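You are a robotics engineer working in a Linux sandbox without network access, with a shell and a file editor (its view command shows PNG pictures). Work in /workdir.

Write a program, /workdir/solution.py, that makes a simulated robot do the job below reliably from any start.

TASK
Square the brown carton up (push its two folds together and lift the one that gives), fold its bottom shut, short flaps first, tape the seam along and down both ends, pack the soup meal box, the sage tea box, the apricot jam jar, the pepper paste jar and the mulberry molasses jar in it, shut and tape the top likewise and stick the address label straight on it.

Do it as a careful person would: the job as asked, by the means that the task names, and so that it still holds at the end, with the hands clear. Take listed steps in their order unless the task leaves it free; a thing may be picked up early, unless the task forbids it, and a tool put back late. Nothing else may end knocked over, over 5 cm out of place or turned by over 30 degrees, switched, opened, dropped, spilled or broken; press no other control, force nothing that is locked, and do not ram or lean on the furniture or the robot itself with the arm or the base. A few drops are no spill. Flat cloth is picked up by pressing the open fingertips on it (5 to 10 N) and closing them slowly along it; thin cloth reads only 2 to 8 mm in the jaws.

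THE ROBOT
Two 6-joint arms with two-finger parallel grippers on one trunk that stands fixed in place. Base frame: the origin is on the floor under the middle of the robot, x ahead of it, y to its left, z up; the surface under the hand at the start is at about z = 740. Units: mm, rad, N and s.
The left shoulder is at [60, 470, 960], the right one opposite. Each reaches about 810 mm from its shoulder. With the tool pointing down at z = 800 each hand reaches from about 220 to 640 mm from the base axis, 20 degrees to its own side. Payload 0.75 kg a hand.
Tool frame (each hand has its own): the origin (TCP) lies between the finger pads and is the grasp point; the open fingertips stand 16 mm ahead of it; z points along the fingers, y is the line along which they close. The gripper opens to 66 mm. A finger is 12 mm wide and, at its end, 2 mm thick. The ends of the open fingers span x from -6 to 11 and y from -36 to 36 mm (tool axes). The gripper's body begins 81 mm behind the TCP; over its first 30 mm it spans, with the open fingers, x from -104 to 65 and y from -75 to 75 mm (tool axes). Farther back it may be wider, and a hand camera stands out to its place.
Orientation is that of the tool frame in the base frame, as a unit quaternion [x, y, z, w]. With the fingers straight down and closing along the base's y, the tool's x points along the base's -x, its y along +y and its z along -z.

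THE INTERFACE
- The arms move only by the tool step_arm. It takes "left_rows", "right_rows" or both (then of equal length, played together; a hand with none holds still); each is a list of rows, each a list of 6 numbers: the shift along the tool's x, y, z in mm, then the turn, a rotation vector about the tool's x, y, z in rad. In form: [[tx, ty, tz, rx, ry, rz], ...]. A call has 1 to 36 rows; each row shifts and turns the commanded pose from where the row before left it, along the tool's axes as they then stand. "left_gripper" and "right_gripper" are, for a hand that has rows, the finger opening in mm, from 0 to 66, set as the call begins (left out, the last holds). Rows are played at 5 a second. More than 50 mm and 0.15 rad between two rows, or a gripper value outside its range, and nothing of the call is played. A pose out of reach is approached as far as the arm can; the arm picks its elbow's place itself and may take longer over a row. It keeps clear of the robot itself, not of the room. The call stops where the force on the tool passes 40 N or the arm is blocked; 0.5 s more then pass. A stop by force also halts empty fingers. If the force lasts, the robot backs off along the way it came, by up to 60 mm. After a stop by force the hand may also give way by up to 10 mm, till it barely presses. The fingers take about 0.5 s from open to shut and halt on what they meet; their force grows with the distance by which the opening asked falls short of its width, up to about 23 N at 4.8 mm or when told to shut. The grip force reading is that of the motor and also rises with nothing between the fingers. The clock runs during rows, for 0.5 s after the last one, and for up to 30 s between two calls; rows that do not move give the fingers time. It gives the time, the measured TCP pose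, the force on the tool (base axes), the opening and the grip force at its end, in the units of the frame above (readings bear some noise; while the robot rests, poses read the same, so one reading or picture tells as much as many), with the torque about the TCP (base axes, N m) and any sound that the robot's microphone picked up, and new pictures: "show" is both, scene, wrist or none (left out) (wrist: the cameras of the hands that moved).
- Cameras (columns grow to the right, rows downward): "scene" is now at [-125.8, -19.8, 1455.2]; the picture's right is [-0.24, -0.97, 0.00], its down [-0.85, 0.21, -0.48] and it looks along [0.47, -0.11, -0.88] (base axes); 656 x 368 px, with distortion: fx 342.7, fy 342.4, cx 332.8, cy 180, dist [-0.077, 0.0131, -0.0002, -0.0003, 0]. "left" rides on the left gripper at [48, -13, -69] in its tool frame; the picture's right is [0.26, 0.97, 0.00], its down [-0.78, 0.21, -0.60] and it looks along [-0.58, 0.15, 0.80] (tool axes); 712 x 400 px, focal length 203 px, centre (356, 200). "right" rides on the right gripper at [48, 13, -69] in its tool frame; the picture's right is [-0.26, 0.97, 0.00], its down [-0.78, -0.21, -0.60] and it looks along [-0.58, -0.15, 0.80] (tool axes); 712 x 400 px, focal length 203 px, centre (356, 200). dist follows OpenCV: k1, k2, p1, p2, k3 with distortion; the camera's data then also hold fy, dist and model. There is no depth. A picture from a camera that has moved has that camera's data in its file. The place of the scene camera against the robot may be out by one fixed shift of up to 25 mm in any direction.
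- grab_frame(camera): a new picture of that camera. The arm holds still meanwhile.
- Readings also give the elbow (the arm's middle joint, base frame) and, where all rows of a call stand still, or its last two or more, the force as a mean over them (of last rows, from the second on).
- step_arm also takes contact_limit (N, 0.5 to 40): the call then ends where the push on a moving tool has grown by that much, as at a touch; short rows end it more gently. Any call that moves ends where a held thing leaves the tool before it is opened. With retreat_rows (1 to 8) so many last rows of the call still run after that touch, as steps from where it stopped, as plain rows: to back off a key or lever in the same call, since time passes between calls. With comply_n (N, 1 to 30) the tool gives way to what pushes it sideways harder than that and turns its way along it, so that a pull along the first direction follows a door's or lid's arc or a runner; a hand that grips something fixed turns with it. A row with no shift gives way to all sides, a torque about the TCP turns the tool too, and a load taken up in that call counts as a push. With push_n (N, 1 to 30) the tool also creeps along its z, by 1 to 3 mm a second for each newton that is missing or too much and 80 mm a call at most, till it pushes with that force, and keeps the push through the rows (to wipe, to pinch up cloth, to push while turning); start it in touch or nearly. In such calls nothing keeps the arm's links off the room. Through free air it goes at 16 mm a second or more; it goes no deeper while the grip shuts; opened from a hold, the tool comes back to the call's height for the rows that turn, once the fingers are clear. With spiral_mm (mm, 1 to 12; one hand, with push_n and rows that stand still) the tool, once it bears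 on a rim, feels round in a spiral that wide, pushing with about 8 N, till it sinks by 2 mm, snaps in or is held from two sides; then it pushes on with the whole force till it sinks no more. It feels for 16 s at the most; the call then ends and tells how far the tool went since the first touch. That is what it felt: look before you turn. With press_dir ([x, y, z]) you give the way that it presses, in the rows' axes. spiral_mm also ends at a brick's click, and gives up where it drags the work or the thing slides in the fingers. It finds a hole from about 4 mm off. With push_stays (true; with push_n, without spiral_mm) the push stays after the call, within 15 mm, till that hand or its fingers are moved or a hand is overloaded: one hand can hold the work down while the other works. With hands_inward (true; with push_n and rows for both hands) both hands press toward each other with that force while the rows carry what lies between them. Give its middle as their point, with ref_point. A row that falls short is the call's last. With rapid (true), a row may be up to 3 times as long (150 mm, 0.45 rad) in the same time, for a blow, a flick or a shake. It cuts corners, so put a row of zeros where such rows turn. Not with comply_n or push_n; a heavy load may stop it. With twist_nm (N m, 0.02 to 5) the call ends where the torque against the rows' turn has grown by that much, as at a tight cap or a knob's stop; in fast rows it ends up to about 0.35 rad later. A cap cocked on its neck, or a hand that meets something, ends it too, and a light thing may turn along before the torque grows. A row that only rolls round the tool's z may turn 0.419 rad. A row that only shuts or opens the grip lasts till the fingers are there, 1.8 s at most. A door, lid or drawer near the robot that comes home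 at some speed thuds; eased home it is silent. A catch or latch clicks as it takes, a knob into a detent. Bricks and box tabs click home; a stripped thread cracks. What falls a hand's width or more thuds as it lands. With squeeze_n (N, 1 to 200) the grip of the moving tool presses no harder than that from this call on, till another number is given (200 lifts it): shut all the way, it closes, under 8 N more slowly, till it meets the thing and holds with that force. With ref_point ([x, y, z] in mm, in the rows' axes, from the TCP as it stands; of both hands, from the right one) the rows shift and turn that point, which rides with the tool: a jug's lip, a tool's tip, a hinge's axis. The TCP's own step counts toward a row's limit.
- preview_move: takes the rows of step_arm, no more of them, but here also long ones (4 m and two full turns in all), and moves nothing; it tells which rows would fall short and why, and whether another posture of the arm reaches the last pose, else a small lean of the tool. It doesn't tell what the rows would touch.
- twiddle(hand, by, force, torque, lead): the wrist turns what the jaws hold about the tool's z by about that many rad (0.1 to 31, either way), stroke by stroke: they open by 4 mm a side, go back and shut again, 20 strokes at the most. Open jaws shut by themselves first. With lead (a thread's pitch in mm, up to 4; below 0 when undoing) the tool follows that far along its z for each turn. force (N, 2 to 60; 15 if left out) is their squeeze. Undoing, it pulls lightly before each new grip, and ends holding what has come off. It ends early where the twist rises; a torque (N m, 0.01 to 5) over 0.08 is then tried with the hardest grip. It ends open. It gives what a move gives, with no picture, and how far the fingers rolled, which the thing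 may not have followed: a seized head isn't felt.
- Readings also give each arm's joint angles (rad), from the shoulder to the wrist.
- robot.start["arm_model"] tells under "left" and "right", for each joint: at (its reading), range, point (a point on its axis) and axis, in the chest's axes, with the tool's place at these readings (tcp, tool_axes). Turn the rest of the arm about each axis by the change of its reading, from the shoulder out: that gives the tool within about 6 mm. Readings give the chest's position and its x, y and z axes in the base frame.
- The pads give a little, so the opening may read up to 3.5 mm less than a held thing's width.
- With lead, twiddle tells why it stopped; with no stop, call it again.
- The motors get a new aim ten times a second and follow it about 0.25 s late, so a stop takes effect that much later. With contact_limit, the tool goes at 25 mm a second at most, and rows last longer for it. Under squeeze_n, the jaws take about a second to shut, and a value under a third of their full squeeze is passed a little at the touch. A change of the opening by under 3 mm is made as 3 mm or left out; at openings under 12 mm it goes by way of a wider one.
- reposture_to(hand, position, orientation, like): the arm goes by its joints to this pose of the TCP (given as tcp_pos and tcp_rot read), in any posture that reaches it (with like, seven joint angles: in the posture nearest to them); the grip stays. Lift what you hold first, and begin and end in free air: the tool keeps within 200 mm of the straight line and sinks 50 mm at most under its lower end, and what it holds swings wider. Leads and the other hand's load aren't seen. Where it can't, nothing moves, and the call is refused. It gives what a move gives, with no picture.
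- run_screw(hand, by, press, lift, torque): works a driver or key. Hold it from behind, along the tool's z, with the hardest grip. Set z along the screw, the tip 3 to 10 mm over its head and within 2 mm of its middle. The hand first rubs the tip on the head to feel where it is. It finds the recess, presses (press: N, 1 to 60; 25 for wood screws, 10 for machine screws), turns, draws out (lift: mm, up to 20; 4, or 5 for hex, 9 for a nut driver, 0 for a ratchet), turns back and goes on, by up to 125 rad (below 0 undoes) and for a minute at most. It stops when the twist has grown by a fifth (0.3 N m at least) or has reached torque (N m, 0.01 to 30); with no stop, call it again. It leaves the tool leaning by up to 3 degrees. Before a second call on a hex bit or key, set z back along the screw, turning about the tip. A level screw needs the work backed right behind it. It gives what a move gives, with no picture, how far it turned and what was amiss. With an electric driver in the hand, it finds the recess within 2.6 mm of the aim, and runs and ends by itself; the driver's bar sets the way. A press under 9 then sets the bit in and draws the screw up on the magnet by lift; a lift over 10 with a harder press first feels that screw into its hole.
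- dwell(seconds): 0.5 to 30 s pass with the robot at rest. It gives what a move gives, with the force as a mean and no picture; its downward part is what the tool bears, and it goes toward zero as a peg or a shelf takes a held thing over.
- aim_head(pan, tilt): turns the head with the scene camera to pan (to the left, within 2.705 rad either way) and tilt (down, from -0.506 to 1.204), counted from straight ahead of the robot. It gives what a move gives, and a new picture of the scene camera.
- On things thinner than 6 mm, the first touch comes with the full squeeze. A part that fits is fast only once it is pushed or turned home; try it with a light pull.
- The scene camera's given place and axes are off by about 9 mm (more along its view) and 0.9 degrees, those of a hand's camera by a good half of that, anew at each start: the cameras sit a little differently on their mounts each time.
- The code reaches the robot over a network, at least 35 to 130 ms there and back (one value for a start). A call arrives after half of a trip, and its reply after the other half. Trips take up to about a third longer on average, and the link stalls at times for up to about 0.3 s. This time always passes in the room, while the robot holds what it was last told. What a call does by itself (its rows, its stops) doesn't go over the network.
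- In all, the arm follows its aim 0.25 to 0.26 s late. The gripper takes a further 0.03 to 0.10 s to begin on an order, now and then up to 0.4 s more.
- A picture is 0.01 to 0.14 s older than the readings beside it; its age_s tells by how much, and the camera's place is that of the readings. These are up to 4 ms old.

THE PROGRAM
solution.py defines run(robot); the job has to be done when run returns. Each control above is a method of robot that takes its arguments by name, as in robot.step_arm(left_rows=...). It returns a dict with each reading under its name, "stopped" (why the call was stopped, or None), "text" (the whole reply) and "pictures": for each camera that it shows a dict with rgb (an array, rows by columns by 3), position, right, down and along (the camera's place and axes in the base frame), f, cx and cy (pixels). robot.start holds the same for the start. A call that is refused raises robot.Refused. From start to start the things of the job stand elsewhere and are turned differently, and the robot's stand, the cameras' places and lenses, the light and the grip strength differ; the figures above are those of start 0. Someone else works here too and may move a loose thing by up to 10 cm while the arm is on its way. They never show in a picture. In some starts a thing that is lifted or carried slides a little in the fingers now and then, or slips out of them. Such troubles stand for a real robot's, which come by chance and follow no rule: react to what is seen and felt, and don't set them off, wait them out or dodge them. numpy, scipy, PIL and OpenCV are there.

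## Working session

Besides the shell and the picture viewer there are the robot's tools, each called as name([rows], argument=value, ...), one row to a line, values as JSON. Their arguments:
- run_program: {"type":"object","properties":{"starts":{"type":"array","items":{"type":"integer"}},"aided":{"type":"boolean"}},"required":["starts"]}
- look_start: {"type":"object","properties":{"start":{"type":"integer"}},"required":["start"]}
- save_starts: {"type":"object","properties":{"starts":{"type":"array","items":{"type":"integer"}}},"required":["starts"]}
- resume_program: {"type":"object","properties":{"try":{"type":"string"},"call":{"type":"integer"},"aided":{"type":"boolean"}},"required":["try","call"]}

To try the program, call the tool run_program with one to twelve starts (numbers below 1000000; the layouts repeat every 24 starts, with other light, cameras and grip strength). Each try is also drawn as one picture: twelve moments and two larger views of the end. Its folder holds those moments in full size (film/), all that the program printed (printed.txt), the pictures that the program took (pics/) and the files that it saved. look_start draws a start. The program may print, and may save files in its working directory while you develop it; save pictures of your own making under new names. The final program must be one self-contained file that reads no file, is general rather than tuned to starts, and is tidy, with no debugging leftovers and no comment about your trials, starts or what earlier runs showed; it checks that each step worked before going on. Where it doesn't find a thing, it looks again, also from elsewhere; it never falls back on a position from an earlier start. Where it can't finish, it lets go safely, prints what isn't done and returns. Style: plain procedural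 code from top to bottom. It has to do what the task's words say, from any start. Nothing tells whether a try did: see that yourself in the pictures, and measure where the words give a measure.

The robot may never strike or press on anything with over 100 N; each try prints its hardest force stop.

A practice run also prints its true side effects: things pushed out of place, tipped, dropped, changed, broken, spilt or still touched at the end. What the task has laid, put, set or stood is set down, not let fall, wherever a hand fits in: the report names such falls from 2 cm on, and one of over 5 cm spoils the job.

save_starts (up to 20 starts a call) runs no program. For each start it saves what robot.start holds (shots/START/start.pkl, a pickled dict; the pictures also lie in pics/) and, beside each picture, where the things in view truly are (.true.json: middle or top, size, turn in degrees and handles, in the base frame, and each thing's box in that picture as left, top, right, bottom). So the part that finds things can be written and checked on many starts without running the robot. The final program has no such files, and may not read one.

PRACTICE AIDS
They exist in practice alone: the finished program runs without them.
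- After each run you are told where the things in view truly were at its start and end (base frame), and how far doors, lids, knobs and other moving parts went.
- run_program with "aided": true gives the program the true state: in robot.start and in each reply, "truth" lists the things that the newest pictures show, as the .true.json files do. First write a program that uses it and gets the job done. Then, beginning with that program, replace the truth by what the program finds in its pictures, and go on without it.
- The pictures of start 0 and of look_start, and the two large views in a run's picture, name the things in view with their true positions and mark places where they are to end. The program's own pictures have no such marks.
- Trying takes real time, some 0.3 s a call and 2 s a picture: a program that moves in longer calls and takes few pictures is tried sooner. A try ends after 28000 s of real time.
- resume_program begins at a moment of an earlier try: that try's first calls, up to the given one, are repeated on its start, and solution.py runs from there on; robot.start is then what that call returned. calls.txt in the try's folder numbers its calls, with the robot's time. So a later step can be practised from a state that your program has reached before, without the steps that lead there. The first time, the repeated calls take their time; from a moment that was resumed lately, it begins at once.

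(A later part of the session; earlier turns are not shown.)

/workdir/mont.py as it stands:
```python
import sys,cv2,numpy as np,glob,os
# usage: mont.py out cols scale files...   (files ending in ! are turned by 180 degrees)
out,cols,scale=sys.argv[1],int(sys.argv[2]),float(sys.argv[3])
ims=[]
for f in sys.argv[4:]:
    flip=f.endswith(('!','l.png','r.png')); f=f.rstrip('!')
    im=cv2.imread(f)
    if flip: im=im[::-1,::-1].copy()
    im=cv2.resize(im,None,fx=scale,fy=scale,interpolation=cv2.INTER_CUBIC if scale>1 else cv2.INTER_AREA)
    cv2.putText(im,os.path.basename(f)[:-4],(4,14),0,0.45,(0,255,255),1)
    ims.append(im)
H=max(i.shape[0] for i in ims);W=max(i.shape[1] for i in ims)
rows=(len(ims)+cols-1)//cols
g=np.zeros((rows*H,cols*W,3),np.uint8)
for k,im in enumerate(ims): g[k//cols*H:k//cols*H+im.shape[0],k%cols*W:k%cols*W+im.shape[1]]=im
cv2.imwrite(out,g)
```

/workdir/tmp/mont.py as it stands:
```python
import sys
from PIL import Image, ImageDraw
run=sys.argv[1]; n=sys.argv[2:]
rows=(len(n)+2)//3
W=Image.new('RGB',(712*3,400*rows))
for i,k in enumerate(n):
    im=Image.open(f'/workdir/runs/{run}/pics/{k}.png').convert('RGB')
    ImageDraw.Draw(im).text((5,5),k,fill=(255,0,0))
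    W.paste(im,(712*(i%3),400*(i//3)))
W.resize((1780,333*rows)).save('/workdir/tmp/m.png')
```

```bash
cd /workdir; cat src/g_gun.py; for s in 126 127; do ls runs/202_start$s/pics | grep png | sed 's/.png//' | tr '\n' ' ' | sed 's/.*2[0-4][0-9]_scene//'; echo; done; tail -22 runs/202_start126/calls.txt | tr '\n' ' '
```

```text
# ---------------------------------------------------------------- handling the tape gun

# The gun's frame lies in the middle of its handle: x points to its head, z along the roller's axle.
ROLLER = vec(232, -33.5, 0)
GUN_PARTS = ((prism(circle(55, -24), 48) + vec(126, 24.5, 0), TAPE),
             (prism(circle(36, -25)[1:9], 1) + vec(126, 24.5, 0), RED),
             (prism(oblong((-57.5, 56), (-9.6, 9.6), -14), 28), RED))
HANDLE = prism(oblong((-64, 65), (-10.5, 10.5), -14), 28)
GUN_WEIGHT = 2.9
GUN_UP = vec(380, -480, 1200), facing(0, 17)
SEAT = vec(-3, 3, 17)  # how the gun should sit in the tool: x and z of the handle's middle, and its pitch


class Dropped(Trouble):
    """The tape gun has slipped out of the fingers."""


def move_gun(way, left_way=None, **options):
    """Move the right hand, which holds the gun, and with it the left one if that has a way too.

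    A stop is in order only where the table takes the handle over.
    """
    stop = opening('right') > 12 and move({'right': way, 'left': left_way} if left_way else {'right': way}, **options)
    if opening('right') < 12:
        raise Dropped('the tape gun has slipped out of the fingers')
    if stop and max(pose_now('right')[0][2], way[-1][0][2]) > TABLE + 90:
        raise Trouble('the tape gun has run into something')


def gun_arc(middle, yaw, tilt=0, pull=0, lean=(0, 0), roll=0, length=235):
    """Poses that raise the gun's handle from this tilt till the gun, turning between the fingers, hangs on its head.

    On the way the head is pulled back along the table, and the fingers' lean goes from one angle to the other.
    """
    def grip(angle):
        head = vec(243 * cos(tilt) - pull * min(1, (angle - tilt) / 40), 0, 2 - 243 * sin(tilt))
        return middle + rot_z(yaw) @ (head + length * vec(-cos(max(angle, -tilt)), 0, sin(angle)))

    return [(grip(angle), facing(yaw, np.interp(angle, (tilt, 95), lean), roll)) for angle in np.linspace(tilt, 95, 20)]


def working_arc(place, seat=SEAT):
    """The arc that leaves the gun in the hand as it is used, or that lays it down from the seat it has slid into."""
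    higher, longer, steeper = np.maximum(seat - SEAT - 5, 0)
    pull = longer + max(0, np.linalg.norm(place[:2] - shoulder('right')[:2]) - 370)
    return gun_arc(vec(*place[:2], TABLE + 30 + higher), place[2], 0, pull, (15, 24 + steeper), 0, 235 + longer)


def tip_gun_over(grip):
    """Lean a gun that stands on the rim of its roll till it will settle on its side."""
    leaned = [(grip[0] + 25 * side * grip[1][:, 1], grip[1] @ rot_x(42 * side)) for side in (1, -1)]
    leaned = [pose for pose in leaned if reachable('right', [grip, pose, backed(pose, 130)], joints_now('right'))]
    go('right', max(leaned, key=lambda pose: clearance(hull(pose)), default=grip), step=5, turn=0.06)


def raise_gun(arc):
    """Take the handle lightly, lead it along an arc and grip it hard; tells if the fingers found it."""
    go('right', backed(arc[0], 40), step=20)
    settle('right')
    go('right', arc[0], step=8, contact_limit=20)
    go('right', state.aim['right'], wait=8, grip=0, squeeze_n=10)
    if not 17 < opening('right') < 42:
        set_grip('right', 66, squeeze_n=200)
        go('right', backed(state.aim['right'], 130))
        return False
    state.load['right'] = GUN_WEIGHT, (0, 0, 0)
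    state.things.pop('tape gun', None)
    move_gun(arc[1:], step=15)
    set_grip('right', 0, squeeze_n=200)
    return True


def lower_gun(arc):
    """Stand the hanging gun on its head, lower its handle along an arc and let go."""
    move_gun([raised(arc[-1], 35)], step=25, turn=0.06)
    move_gun(arc[::-1], step=12)
    state.load['right'] = NO_LOAD
    if opening('right') > 29:
        tip_gun_over(arc[0])
    set_grip('right', 66)
    go('right', backed(state.aim['right'], 120))


def take_gun():
    """Pick the gun up; if it slides on the way, lay it down and take it afresh."""
    for leeway in range(9, 33, 4):
        was = state.places['tape gun']
        travel('right', backed(working_arc(was)[0], 130))
        set_grip('right', 66)
        place = find_gun(look('right'))
        if place is None:
            raise Dropped('the tape gun is not where it lay')
        note_place('tape gun', place)
        if np.linalg.norm(place[:2] - was[:2]) < 20 and raise_gun(working_arc(place)):
            move_gun([raised(state.aim['right'], 35), GUN_UP], step=22, turn=0.06)
            state.gun, state.seam_ahead = SEAT, 0
            if measure_gun() and np.abs(state.gun - SEAT).max() < leeway:
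                return
            put_gun_back()
    raise Trouble('the tape gun cannot be picked up')


def put_gun_back():
    move_gun([GUN_UP], step=25, turn=0.06)
    measure_gun()
    lower_gun(working_arc(state.gun_home, state.gun))
    note_place('tape gun', state.gun_home)
    park('right')


def gun_seat(x, z, pitch, lean=0):
    """The middle of the gun's handle and the gun's axes, in the tool."""
    return vec(x, 0, z), rot_y(pitch - 90) @ rot_z(lean)


def in_hand(faces, *seat):
    """Where faces of the gun are when it has this seat."""
    (position, tool), (middle, axes) = pose_now('right'), gun_seat(*seat)
    return position + (middle + faces @ axes.T) @ tool.T


def likely_seats(view):
    """The three seats, of all, in which the handle best covers what is red in the hand's picture."""
    worth = 2.0 * shows(view.shot.rgb, RED) + shows(view.shot.rgb, BLACK) - 1
    seats = itertools.product(range(-16, 25, 6), range(-10, 41, 10), range(-33, 58, 10), [0])
    return sorted(seats, key=lambda seat: worth[silhouette(view, in_hand(HANDLE, *seat)) > 0].sum())[-3:]


def measure_gun(carton=None):
    """Note how the gun sits between the fingers and, given the carton's faces, how far ahead the hand sees the seam.

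    Tells if the picture showed it clearly.
    """
    def model(figures):
        parts = [(view, in_hand(faces, *figures[:4]), colour) for faces, colour in GUN_PARTS]
        return parts if carton is None else parts + [(view, carton + vec(*figures[4:], 0), CARD)]

    def merit(result):
        return result[1] * shows(view.shot.rgb[silhouette(view, model(result[0])[0][1]) > 0], TAPE).sum()

    def best_fit(seats):
        return max((fit(model, (*seat, 0, 0), (2.5, 5, 4, 2, 7, 7), (14, 7, 4, 3)) for seat in seats), key=merit)

    view = look('right')
    near = best_fit((*state.gun + vec(0, 0, more), lean) for more, lean in ((0, 0), (-6, 0), (6, 0), (18, 0), (0, -6)))
    far = best_fit(likely_seats(view))
    figures, share = far if merit(far) > 1.25 * merit(near) and np.abs(far[0] - near[0]).max() > 10 else near
    note('      gun', figures.round(1), '%.2f' % share, 'far' if figures is far[0] else '')
    if opening('right') < 12:
        raise Dropped('the tape gun has slipped out of the fingers')
    if share < 0.06:
        raise Trouble('the tape gun is not in the hand as it should be')
    if share > 0.2:
        state.gun, state.seam_ahead = figures[:3], figures[4]
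    middle, axes = gun_seat(*state.gun)
    state.load['right'] = GUN_WEIGHT, middle + axes @ vec(115, 10, 0)
    return share > 0.2


def views_round_carton():
    views = [look()]
    for hand, stands in (('right', ((250, -330, -400), (400, -300, -200), (340, -660, -480), (560, -520, -430))),
                         ('left', ((290, 110, 0), (500, 150, -50)))):
        for x, y, target in stands:
            travel(hand, looking(hand, vec(x, y, 1140), vec(x / 2 + 260, target, TABLE), vec(450 - x, 0, 0)))
            views.append(look(hand))
        park(hand)
    return views


def locate_fallen_gun(views):
    """The middle of the gun's handle, its yaw and its tilt, and whether the roll's red hub is up."""
    def posed(points, x, y, z, yaw, tilt):
        return placed(points @ rot_y(tilt).T, x, y, yaw) + vec(0, 0, z)

    def backing(votes, points):
        return ndimage.map_coordinates(votes, ((points + middles[:, None] - cells[0, 0, 0]) / 7).T, order=0, cval=-5).mean(0)

    def scores(yaw, tilt, side):
        return (backing(red, posed(np.linspace((-58, 0, 0), (58, 0, 0), 9), 0, 0, 0, yaw, tilt))
                + 0.5 * backing(roll, posed(circle(30, 0) + vec(126, 24.5 * side, 0), 0, 0, 0, yaw, tilt))
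                - abs(tilt) / 100 - (middles[:, 2] - TABLE) / 300)

    # Each view votes on each cell of the room: for the handle, for the roll, or for empty space.
    cells = np.stack(np.mgrid[130:760:7, -850:380:7, TABLE + 5:TABLE + 290:7], -1)
    red, roll = np.zeros((2, *cells.shape[:3]))
    for view in views:
        rgb = colours(view, project(view, cells.reshape(-1, cells.shape[2], 3))).reshape(cells.shape)
        red += shows(rgb, RED) - 1.5 * (shows(rgb, GREEN) | shows(rgb, PAPER))
        roll += (shows(rgb, RED) | shows(rgb, TAPE)) - 1.0 * shows(rgb, GREEN)
    middles = cells[red > 1.9]
    if len(middles) < 20:
        raise Trouble('the tape gun is nowhere to be seen')
    yaw, tilt, side = max(itertools.product(range(0, 360, 10), range(-50, 51, 10), (1, -1)), key=lambda a: scores(*a).max())
    pose, share = fit(lambda f: [(view, posed(HANDLE, *f), RED) for view in views],
                      (*middles[scores(yaw, tilt, side).argmax()], yaw, tilt), (10, 10, 10, 8, 8), (6, 4, 3))
    hub = posed(circle(14, 25)[None] + vec(126, 25, 0), *pose)
    hub = np.sort([shows(colours(view, project(view, hub)), RED).mean() for view in views])[-3:].mean()
    note('      fallen', len(middles), yaw, tilt, side, pose.round(), 'share %.2f hub %.2f' % (share, hub))
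    return pose[:3], wrap(pose[3]), pose[4], hub > 0.6


def lifting_arcs(middle, yaw, tilt, face_up):
    """The arcs within reach that raise the fallen gun, best first, each with its cost and the hand's roll."""
    def along(distance):
        return middle + rot_z(yaw) @ rot_y(tilt) @ vec(distance, 0, 0)

    def part_of_gun(distance, length):
        return block(along(distance), yaw, (length / 2, 45), max(along(distance)[2] + 40, TABLE + 105 * (not face_up)))

    inward, arcs = unit((shoulder('right') - middle) * (1, 1, 0)), []
    for ahead, lean, cant, pull, drift, roll in itertools.product(
            (0, 15, 30) if tilt > -10 else (0, 18), (0, 20, 35, -20, -35), range(-30, 31, 15), range(0, 301, 100),
            (0, 90, 180), (0, 180)):
        arc = gun_arc(along(ahead), yaw, tilt, pull, (lean, 0), roll)
        arc = [(position + drift * inward * part ** 3, axes @ rot_x(cant * (1 - part)))
               for (position, axes), part in zip(arc, np.linspace(0, 1, len(arc)))]
        if reachable('right', [backed(arc[0], 100)] + arc + [raised(arc[-1], 40)]):
            room = min(15, *(clearance(hull(pose, 50)) for pose in [backed(arc[0], 60)] + arc[::2]),
                       *(gap(hull(arc[0], 50), part_of_gun(*part)) for part in ((130, 100), (210, 60))))
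            arcs.append((2 * ahead + abs(lean) + 8 * abs(cant) + pull / 3 + drift - 30 * room, arc, roll))
    return sorted(arcs, key=lambda entry: entry[0])


def hanging_room(way):
    """How much room, up to what it needs, the hanging gun has at each pose of a way."""
    return [min(5, clearance(position + np.vstack([circle(80, -125), circle(45, -240)]))) for position, _ in way]


def righting_ways(middle, yaw, tilt, face_up):
    """Costs, arcs up, ways through the air and arcs down that lay the fallen gun face up on the right."""
    spot, aloft = vec(400, min(-520, state.carton[1] - 280), TABLE + 45), vec(200, -400, 1190)
    for (cost, up, roll), turn in itertools.product(lifting_arcs(middle, yaw, tilt, face_up), (0, -35, 35)):
        down = gun_arc(spot - rot_z(turn) @ vec(100, 0, 0), turn, 0, 0, (15, 35), roll + 180 * (not face_up))
        ends = [inverse('right', raised(arc[-1], 40)) for arc in (up, down)]
        direct = [forward('right', joints) for joints in np.linspace(*ends, 19)]
        for detour in (0, 0.25, 0.5, 0.75):
            way = [shifted(pose, detour * sin(10 * k) ** 0.7 * (aloft - pose[0])) for k, pose in enumerate(direct)]
            if reachable('right', up[-1:] + way + down[::-1]):
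                yield cost - 10 * sum(hanging_room(way)), up, way, down


def lies_ready(middle, yaw, tilt, face_up):
    """Whether the gun lies so that it can be taken as usual."""
    return (face_up and abs(tilt) < 10 and abs(yaw) < 45 and middle[1] < state.carton[1] - 200
            and reachable('right', working_arc(vec(*middle[:2], yaw))))


def retrieve_gun(rim):
    """Pick the fallen gun up, however it lies, and lay it down where it can be taken as usual."""
    state.things.pop('tape gun', None)
    for _ in range(8):
        for hand in SIDE:
            state.load[hand] = NO_LOAD
            go(hand, pose_now(hand), wait=3, grip=66, squeeze_n=200)
            if clearance(hull(pose_now(hand))) < 150:
                go(hand, backed(raised(pose_now(hand), 20), 50), step=15)
            park(hand)
        locate_carton(rim, FOLDED)
        lying = locate_fallen_gun(views_round_carton())
        if lies_ready(*lying):
            return note_place('tape gun', (*lying[0][:2], lying[1]))
        ways = list(itertools.islice(righting_ways(*lying), 40))
        if not ways:
            break
        _, up, way, down = min(ways, key=lambda entry: entry[0])
        travel('right', backed(up[0], 100))
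        set_grip('right', 50)
        with contextlib.suppress(Trouble):
            if raise_gun(up):
                move_gun(way, step=22, turn=0.06)
                lower_gun(down)
    raise Trouble('the fallen tape gun cannot be picked up')
 268_scene 269_scene 273_right 283_right 284_scene 289_scene 293_right 297_right 308_right 321_scene 322_scene 325_right 328_right 331_right 334_right 338_left 341_left 
 283_scene 284_scene 288_right 299_right 300_scene 305_scene 309_right 313_right 324_right 334_right 341_scene 342_scene 346_left 351_right 353_scene 354_scene 367_scene 377_scene 395_scene 399_left 412_scene 413_scene 414_scene 418_left 435_scene 436_scene 437_scene 441_left 456_scene 457_scene 458_scene 462_left 478_scene 479_scene 480_scene 484_left 497_scene 498_scene 499_scene 506_scene 507_scene 518_scene 554_scene 555_scene 559_right 569_right 570_scene 575_scene 579_right 583_right 593_right 598_right 604_right 618_right 627_scene 628_scene 631_right 634_right 637_right 640_right 644_left 647_left 663_scene 664_scene 667_right 670_right 673_right 676_right 680_left 683_left 696_scene 697_scene 700_right 703_right 706_right 709_right 713_left 716_left 730_scene 731_scene 734_right 737_right 740_right 743_right 747_left 750_left 771_scene 772_scene 775_right 778_right 781_right 784_right 788_left 791_left 814_scene 815_scene 818_right 821_right 824_right 827_right 831_left 834_left 855_scene 856_scene 859_right 862_right 865_right 868_right 872_left 875_left 892_scene 893_scene 896_right 899_right 902_right 905_right 909_left 912_left 
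296 590.5 s dwell 297 590.6 s grab_frame 298 593.5 s reposture_to 299 595.7 s reposture_to 300 596.8 s dwell 301 596.9 s grab_frame 302 600.1 s reposture_to 303 601.2 s dwell 304 601.3 s grab_frame 305 604.1 s reposture_to 306 614.6 s reposture_to 307 616.2 s step_arm 308 617.4 s step_arm 309 620.0 s step_arm 310 623.0 s step_arm 311 624.6 s step_arm 312 626.4 s step_arm 313 627.8 s step_arm 314 628.7 s reposture_to 315 630.1 s step_arm 316 632.1 s step_arm 317 633.5 s step_arm 
```

```bash
cd /workdir; python3 tmp/mont.py 202_start126 $(ls runs/202_start126/pics | grep png | tail -9 | sed 's/.png//'); python3 - <<'E'
import cv2
a=cv2.imread('/workdir/tmp/m.png'); cv2.imwrite('/workdir/tmp/m.png',cv2.resize(a,None,fx=0.8,fy=0.8,interpolation=cv2.INTER_AREA))
E
```

```text
(no output)
```

View /workdir/tmp/m.png

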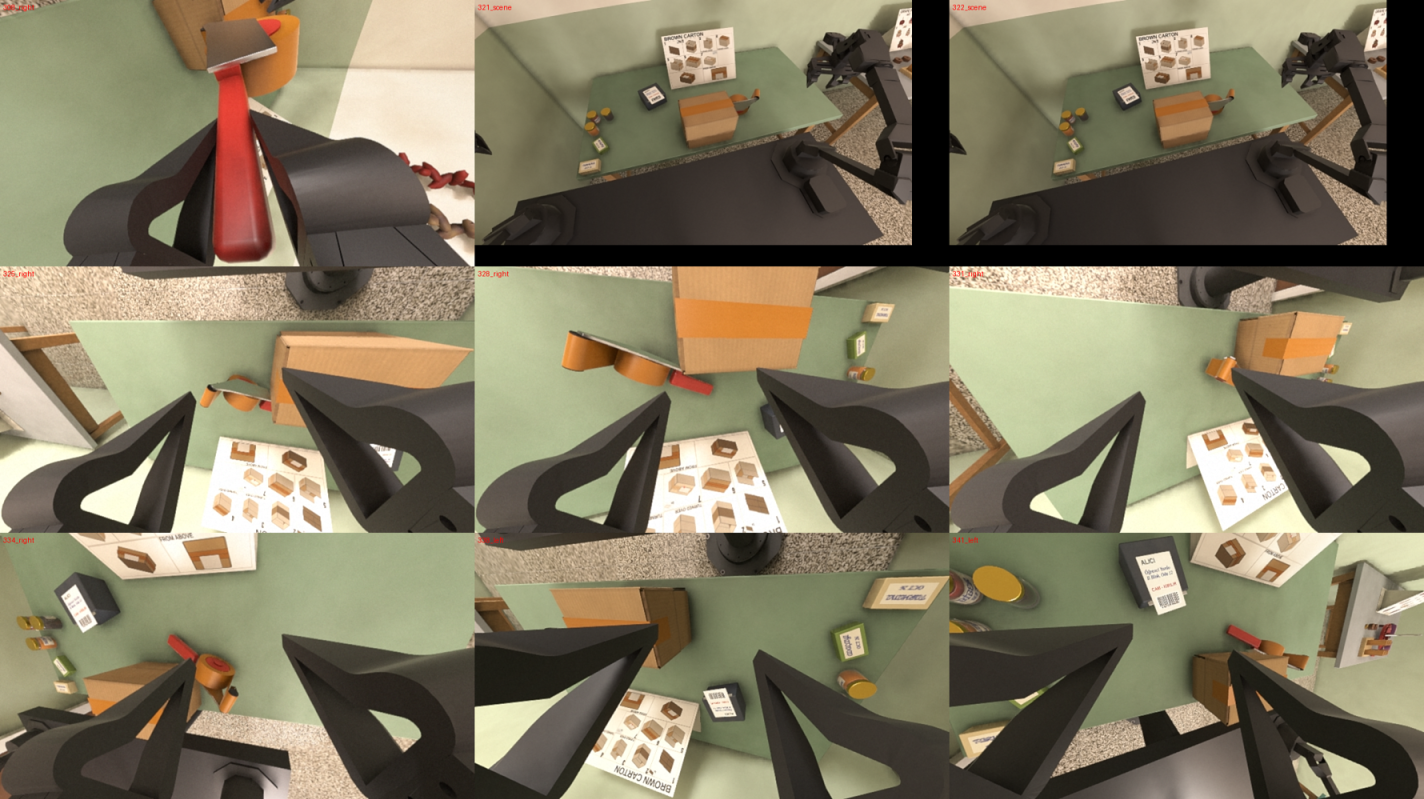

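```bash
cd /workdir; cat src/g_gun.py
```

```text
# ---------------------------------------------------------------- handling the tape gun

# The gun's frame lies in the middle of its handle: x points to its head, z along the roller's axle.
ROLLER = vec(232, -33.5, 0)
GUN_PARTS = ((prism(circle(55, -24), 48) + vec(126, 24.5, 0), TAPE),
             (prism(circle(36, -25)[1:9], 1) + vec(126, 24.5, 0), RED),
             (prism(oblong((-57.5, 56), (-9.6, 9.6), -14), 28), RED))
HANDLE = prism(oblong((-64, 65), (-10.5, 10.5), -14), 28)
GUN_WEIGHT = 2.9
GUN_UP = vec(380, -480, 1200), facing(0, 17)
SEAT = vec(-3, 3, 17)  # how the gun should sit in the tool: x and z of the handle's middle, and its pitch


class Dropped(Trouble):
    """The tape gun has slipped out of the fingers."""


def move_gun(way, left_way=None, **options):
    """Move the right hand, which holds the gun, and with it the left one if that has a way too.

    A stop is in order only where the table takes the handle over.
    """
    stop = opening('right') > 12 and move({'right': way, 'left': left_way} if left_way else {'right': way}, **options)
    if opening('right') < 12:
        raise Dropped('the tape gun has slipped out of the fingers')
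    if stop and max(pose_now('right')[0][2], way[-1][0][2]) > TABLE + 90:
        raise Trouble('the tape gun has run into something')


def gun_arc(middle, yaw, tilt=0, pull=0, lean=(0, 0), roll=0, length=235):
    """Poses that raise the gun's handle from this tilt till the gun, turning between the fingers, hangs on its head.

    On the way the head is pulled back along the table, and the fingers' lean goes from one angle to the other.
    """
    def grip(angle):
        head = vec(243 * cos(tilt) - pull * min(1, (angle - tilt) / 40), 0, 2 - 243 * sin(tilt))
        return middle + rot_z(yaw) @ (head + length * vec(-cos(max(angle, -tilt)), 0, sin(angle)))

    return [(grip(angle), facing(yaw, np.interp(angle, (tilt, 95), lean), roll)) for angle in np.linspace(tilt, 95, 20)]


def working_arc(place, seat=SEAT):
    """The arc that leaves the gun in the hand as it is used, or that lays it down from the seat it has slid into."""
    higher, longer, steeper = np.maximum(seat - SEAT - 5, 0)
    pull = longer + max(0, np.linalg.norm(place[:2] - shoulder('right')[:2]) - 370)
    return gun_arc(vec(*place[:2], TABLE + 30 + higher), place[2], 0, pull, (15, 24 + steeper), 0, 235 + longer)


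def tip_gun_over(grip):
    """Lean a gun that stands on the rim of its roll till it will settle on its side."""
    leaned = [(grip[0] + 25 * side * grip[1][:, 1], grip[1] @ rot_x(42 * side)) for side in (1, -1)]
    leaned = [pose for pose in leaned if reachable('right', [grip, pose, backed(pose, 130)], joints_now('right'))]
    go('right', max(leaned, key=lambda pose: clearance(hull(pose)), default=grip), step=5, turn=0.06)


def raise_gun(arc):
    """Take the handle lightly, lead it along an arc and grip it hard; tells if the fingers found it."""
    go('right', backed(arc[0], 40), step=20)
    settle('right')
    go('right', arc[0], step=8, contact_limit=20)
    go('right', state.aim['right'], wait=8, grip=0, squeeze_n=10)
    if not 17 < opening('right') < 42:
        set_grip('right', 66, squeeze_n=200)
        go('right', backed(state.aim['right'], 130))
        return False
    state.load['right'] = GUN_WEIGHT, (0, 0, 0)
    state.things.pop('tape gun', None)
    move_gun(arc[1:], step=15)
    set_grip('right', 0, squeeze_n=200)
    return True


def lower_gun(arc):
    """Stand the hanging gun on its head, lower its handle along an arc and let go."""
    move_gun([raised(arc[-1], 35)], step=25, turn=0.06)
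    move_gun(arc[::-1], step=12)
    state.load['right'] = NO_LOAD
    if opening('right') > 29:
        tip_gun_over(arc[0])
    set_grip('right', 66)
    go('right', backed(state.aim['right'], 120))


def take_gun():
    """Pick the gun up; if it slides on the way, lay it down and take it afresh."""
    for leeway in range(9, 33, 4):
        was = state.places['tape gun']
        travel('right', backed(working_arc(was)[0], 130))
        set_grip('right', 66)
        place = find_gun(look('right'))
        if place is None:
            raise Dropped('the tape gun is not where it lay')
        note_place('tape gun', place)
        if np.linalg.norm(place[:2] - was[:2]) < 20 and raise_gun(working_arc(place)):
            move_gun([raised(state.aim['right'], 35), GUN_UP], step=22, turn=0.06)
            state.gun, state.seam_ahead = SEAT, 0
            if measure_gun() and np.abs(state.gun - SEAT).max() < leeway:
                return
            put_gun_back()
    raise Trouble('the tape gun cannot be picked up')


def put_gun_back():
    move_gun([GUN_UP], step=25, turn=0.06)
    measure_gun()
    lower_gun(working_arc(state.gun_home, state.gun))
    note_place('tape gun', state.gun_home)
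    park('right')


def gun_seat(x, z, pitch, lean=0):
    """The middle of the gun's handle and the gun's axes, in the tool."""
    return vec(x, 0, z), rot_y(pitch - 90) @ rot_z(lean)


def in_hand(faces, *seat):
    """Where faces of the gun are when it has this seat."""
    (position, tool), (middle, axes) = pose_now('right'), gun_seat(*seat)
    return position + (middle + faces @ axes.T) @ tool.T


def likely_seats(view):
    """The three seats, of all, in which the handle best covers what is red in the hand's picture."""
    worth = 2.0 * shows(view.shot.rgb, RED) + shows(view.shot.rgb, BLACK) - 1
    seats = itertools.product(range(-16, 25, 6), range(-10, 41, 10), range(-33, 58, 10), [0])
    return sorted(seats, key=lambda seat: worth[silhouette(view, in_hand(HANDLE, *seat)) > 0].sum())[-3:]


def measure_gun(carton=None):
    """Note how the gun sits between the fingers and, given the carton's faces, how far ahead the hand sees the seam.

    Tells if the picture showed it clearly.
    """
    def model(figures):
        parts = [(view, in_hand(faces, *figures[:4]), colour) for faces, colour in GUN_PARTS]
        return parts if carton is None else parts + [(view, carton + vec(*figures[4:], 0), CARD)]

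    def merit(result):
        return result[1] * shows(view.shot.rgb[silhouette(view, model(result[0])[0][1]) > 0], TAPE).sum()

    def best_fit(seats):
        return max((fit(model, (*seat, 0, 0), (2.5, 5, 4, 2, 7, 7), (14, 7, 4, 3)) for seat in seats), key=merit)

    view = look('right')
    near = best_fit((*state.gun + vec(0, 0, more), lean) for more, lean in ((0, 0), (-6, 0), (6, 0), (18, 0), (0, -6)))
    far = best_fit(likely_seats(view))
    figures, share = far if merit(far) > 1.25 * merit(near) and np.abs(far[0] - near[0]).max() > 10 else near
    note('      gun', figures.round(1), '%.2f' % share, 'far' if figures is far[0] else '')
    if opening('right') < 12:
        raise Dropped('the tape gun has slipped out of the fingers')
    if share < 0.06:
        raise Trouble('the tape gun is not in the hand as it should be')
    if share > 0.2:
        state.gun, state.seam_ahead = figures[:3], figures[4]
    middle, axes = gun_seat(*state.gun)
    state.load['right'] = GUN_WEIGHT, middle + axes @ vec(115, 10, 0)
    return share > 0.2


def views_round_carton():
    views = [look()]
    for hand, stands in (('right', ((250, -330, -400), (400, -300, -200), (340, -660, -480), (560, -520, -430))),
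                         ('left', ((290, 110, 0), (500, 150, -50)))):
        for x, y, target in stands:
            travel(hand, looking(hand, vec(x, y, 1140), vec(x / 2 + 260, target, TABLE), vec(450 - x, 0, 0)))
            views.append(look(hand))
        park(hand)
    return views


def locate_fallen_gun(views):
    """The middle of the gun's handle, its yaw and its tilt, and whether the roll's red hub is up."""
    def posed(points, x, y, z, yaw, tilt):
        return placed(points @ rot_y(tilt).T, x, y, yaw) + vec(0, 0, z)

    def backing(votes, points):
        return ndimage.map_coordinates(votes, ((points + middles[:, None] - cells[0, 0, 0]) / 7).T, order=0, cval=-5).mean(0)

    def scores(yaw, tilt, side):
        return (backing(red, posed(np.linspace((-58, 0, 0), (58, 0, 0), 9), 0, 0, 0, yaw, tilt))
                + 0.5 * backing(roll, posed(circle(30, 0) + vec(126, 24.5 * side, 0), 0, 0, 0, yaw, tilt))
                - abs(tilt) / 100 - (middles[:, 2] - TABLE) / 300)

    # Each view votes on each cell of the room: for the handle, for the roll, or for empty space.
    cells = np.stack(np.mgrid[130:760:7, -850:380:7, TABLE + 5:TABLE + 290:7], -1)
    red, roll = np.zeros((2, *cells.shape[:3]))
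    for view in views:
        rgb = colours(view, project(view, cells.reshape(-1, cells.shape[2], 3))).reshape(cells.shape)
        red += shows(rgb, RED) - 1.5 * (shows(rgb, GREEN) | shows(rgb, PAPER))
        roll += (shows(rgb, RED) | shows(rgb, TAPE)) - 1.0 * shows(rgb, GREEN)
    middles = cells[red > 1.9]
    if len(middles) < 20:
        raise Trouble('the tape gun is nowhere to be seen')
    yaw, tilt, side = max(itertools.product(range(0, 360, 10), range(-50, 51, 10), (1, -1)), key=lambda a: scores(*a).max())
    pose, share = fit(lambda f: [(view, posed(HANDLE, *f), RED) for view in views],
                      (*middles[scores(yaw, tilt, side).argmax()], yaw, tilt), (10, 10, 10, 8, 8), (6, 4, 3))
    hub = posed(circle(14, 25)[None] + vec(126, 25, 0), *pose)
    hub = np.sort([shows(colours(view, project(view, hub)), RED).mean() for view in views])[-3:].mean()
    note('      fallen', len(middles), yaw, tilt, side, pose.round(), 'share %.2f hub %.2f' % (share, hub))
    return pose[:3], wrap(pose[3]), pose[4], hub > 0.6


def lifting_arcs(middle, yaw, tilt, face_up):
    """The arcs within reach that raise the fallen gun, best first, each with its cost and the hand's roll."""
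    def along(distance):
        return middle + rot_z(yaw) @ rot_y(tilt) @ vec(distance, 0, 0)

    def part_of_gun(distance, length):
        return block(along(distance), yaw, (length / 2, 45), max(along(distance)[2] + 40, TABLE + 105 * (not face_up)))

    inward, arcs = unit((shoulder('right') - middle) * (1, 1, 0)), []
    for ahead, lean, cant, pull, drift, roll in itertools.product(
            (0, 15, 30) if tilt > -10 else (0, 18), (0, 20, 35, -20, -35), range(-30, 31, 15), range(0, 301, 100),
            (0, 90, 180), (0, 180)):
        arc = gun_arc(along(ahead), yaw, tilt, pull, (lean, 0), roll)
        arc = [(position + drift * inward * part ** 3, axes @ rot_x(cant * (1 - part)))
               for (position, axes), part in zip(arc, np.linspace(0, 1, len(arc)))]
        if reachable('right', [backed(arc[0], 100)] + arc + [raised(arc[-1], 40)]):
            room = min(15, *(clearance(hull(pose, 50)) for pose in [backed(arc[0], 60)] + arc[::2]),
                       *(gap(hull(arc[0], 50), part_of_gun(*part)) for part in ((130, 100), (210, 60))))
            arcs.append((2 * ahead + abs(lean) + 8 * abs(cant) + pull / 3 + drift - 30 * room, arc, roll))
    return sorted(arcs, key=lambda entry: entry[0])


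def hanging_room(way):
    """How much room, up to what it needs, the hanging gun has at each pose of a way."""
    return [min(5, clearance(position + np.vstack([circle(80, -125), circle(45, -240)]))) for position, _ in way]


def righting_ways(middle, yaw, tilt, face_up):
    """Costs, arcs up, ways through the air and arcs down that lay the fallen gun face up on the right."""
    spot, aloft = vec(400, min(-520, state.carton[1] - 280), TABLE + 45), vec(200, -400, 1190)
    for (cost, up, roll), turn in itertools.product(lifting_arcs(middle, yaw, tilt, face_up), (0, -35, 35)):
        down = gun_arc(spot - rot_z(turn) @ vec(100, 0, 0), turn, 0, 0, (15, 35), roll + 180 * (not face_up))
        ends = [inverse('right', raised(arc[-1], 40)) for arc in (up, down)]
        direct = [forward('right', joints) for joints in np.linspace(*ends, 19)]
        for detour in (0, 0.25, 0.5, 0.75):
            way = [shifted(pose, detour * sin(10 * k) ** 0.7 * (aloft - pose[0])) for k, pose in enumerate(direct)]
            if reachable('right', up[-1:] + way + down[::-1]):
                yield cost - 10 * sum(hanging_room(way)), up, way, down


def lies_ready(middle, yaw, tilt, face_up):
    """Whether the gun lies so that it can be taken as usual."""
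    return (face_up and abs(tilt) < 10 and abs(yaw) < 45 and middle[1] < state.carton[1] - 200
            and reachable('right', working_arc(vec(*middle[:2], yaw))))


def retrieve_gun(rim):
    """Pick the fallen gun up, however it lies, and lay it down where it can be taken as usual."""
    state.things.pop('tape gun', None)
    for _ in range(8):
        for hand in SIDE:
            state.load[hand] = NO_LOAD
            go(hand, pose_now(hand), wait=3, grip=66, squeeze_n=200)
            if clearance(hull(pose_now(hand))) < 150:
                go(hand, backed(raised(pose_now(hand), 20), 50), step=15)
            park(hand)
        locate_carton(rim, FOLDED)
        lying = locate_fallen_gun(views_round_carton())
        if lies_ready(*lying):
            return note_place('tape gun', (*lying[0][:2], lying[1]))
        ways = list(itertools.islice(righting_ways(*lying), 40))
        if not ways:
            break
        _, up, way, down = min(ways, key=lambda entry: entry[0])
        travel('right', backed(up[0], 100))
        set_grip('right', 50)
        with contextlib.suppress(Trouble):
            if raise_gun(up):
                move_gun(way, step=22, turn=0.06)
                lower_gun(down)
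    raise Trouble('the fallen tape gun cannot be picked up')
```

```bash
cd /workdir; python3 tmp/mont.py 202_start127 628_scene 664_scene 697_scene 731_scene 772_scene 815_scene 856_scene 893_scene 902_right; ls runs/202_start127 | head; tail -5 runs/202_start127/printed.txt
```

```text
calls.txt
film
film.png
pics
printed.txt
solution.py
Stopped: the fallen tape gun cannot be picked up. Not done: tape the top, stick the label on.
```

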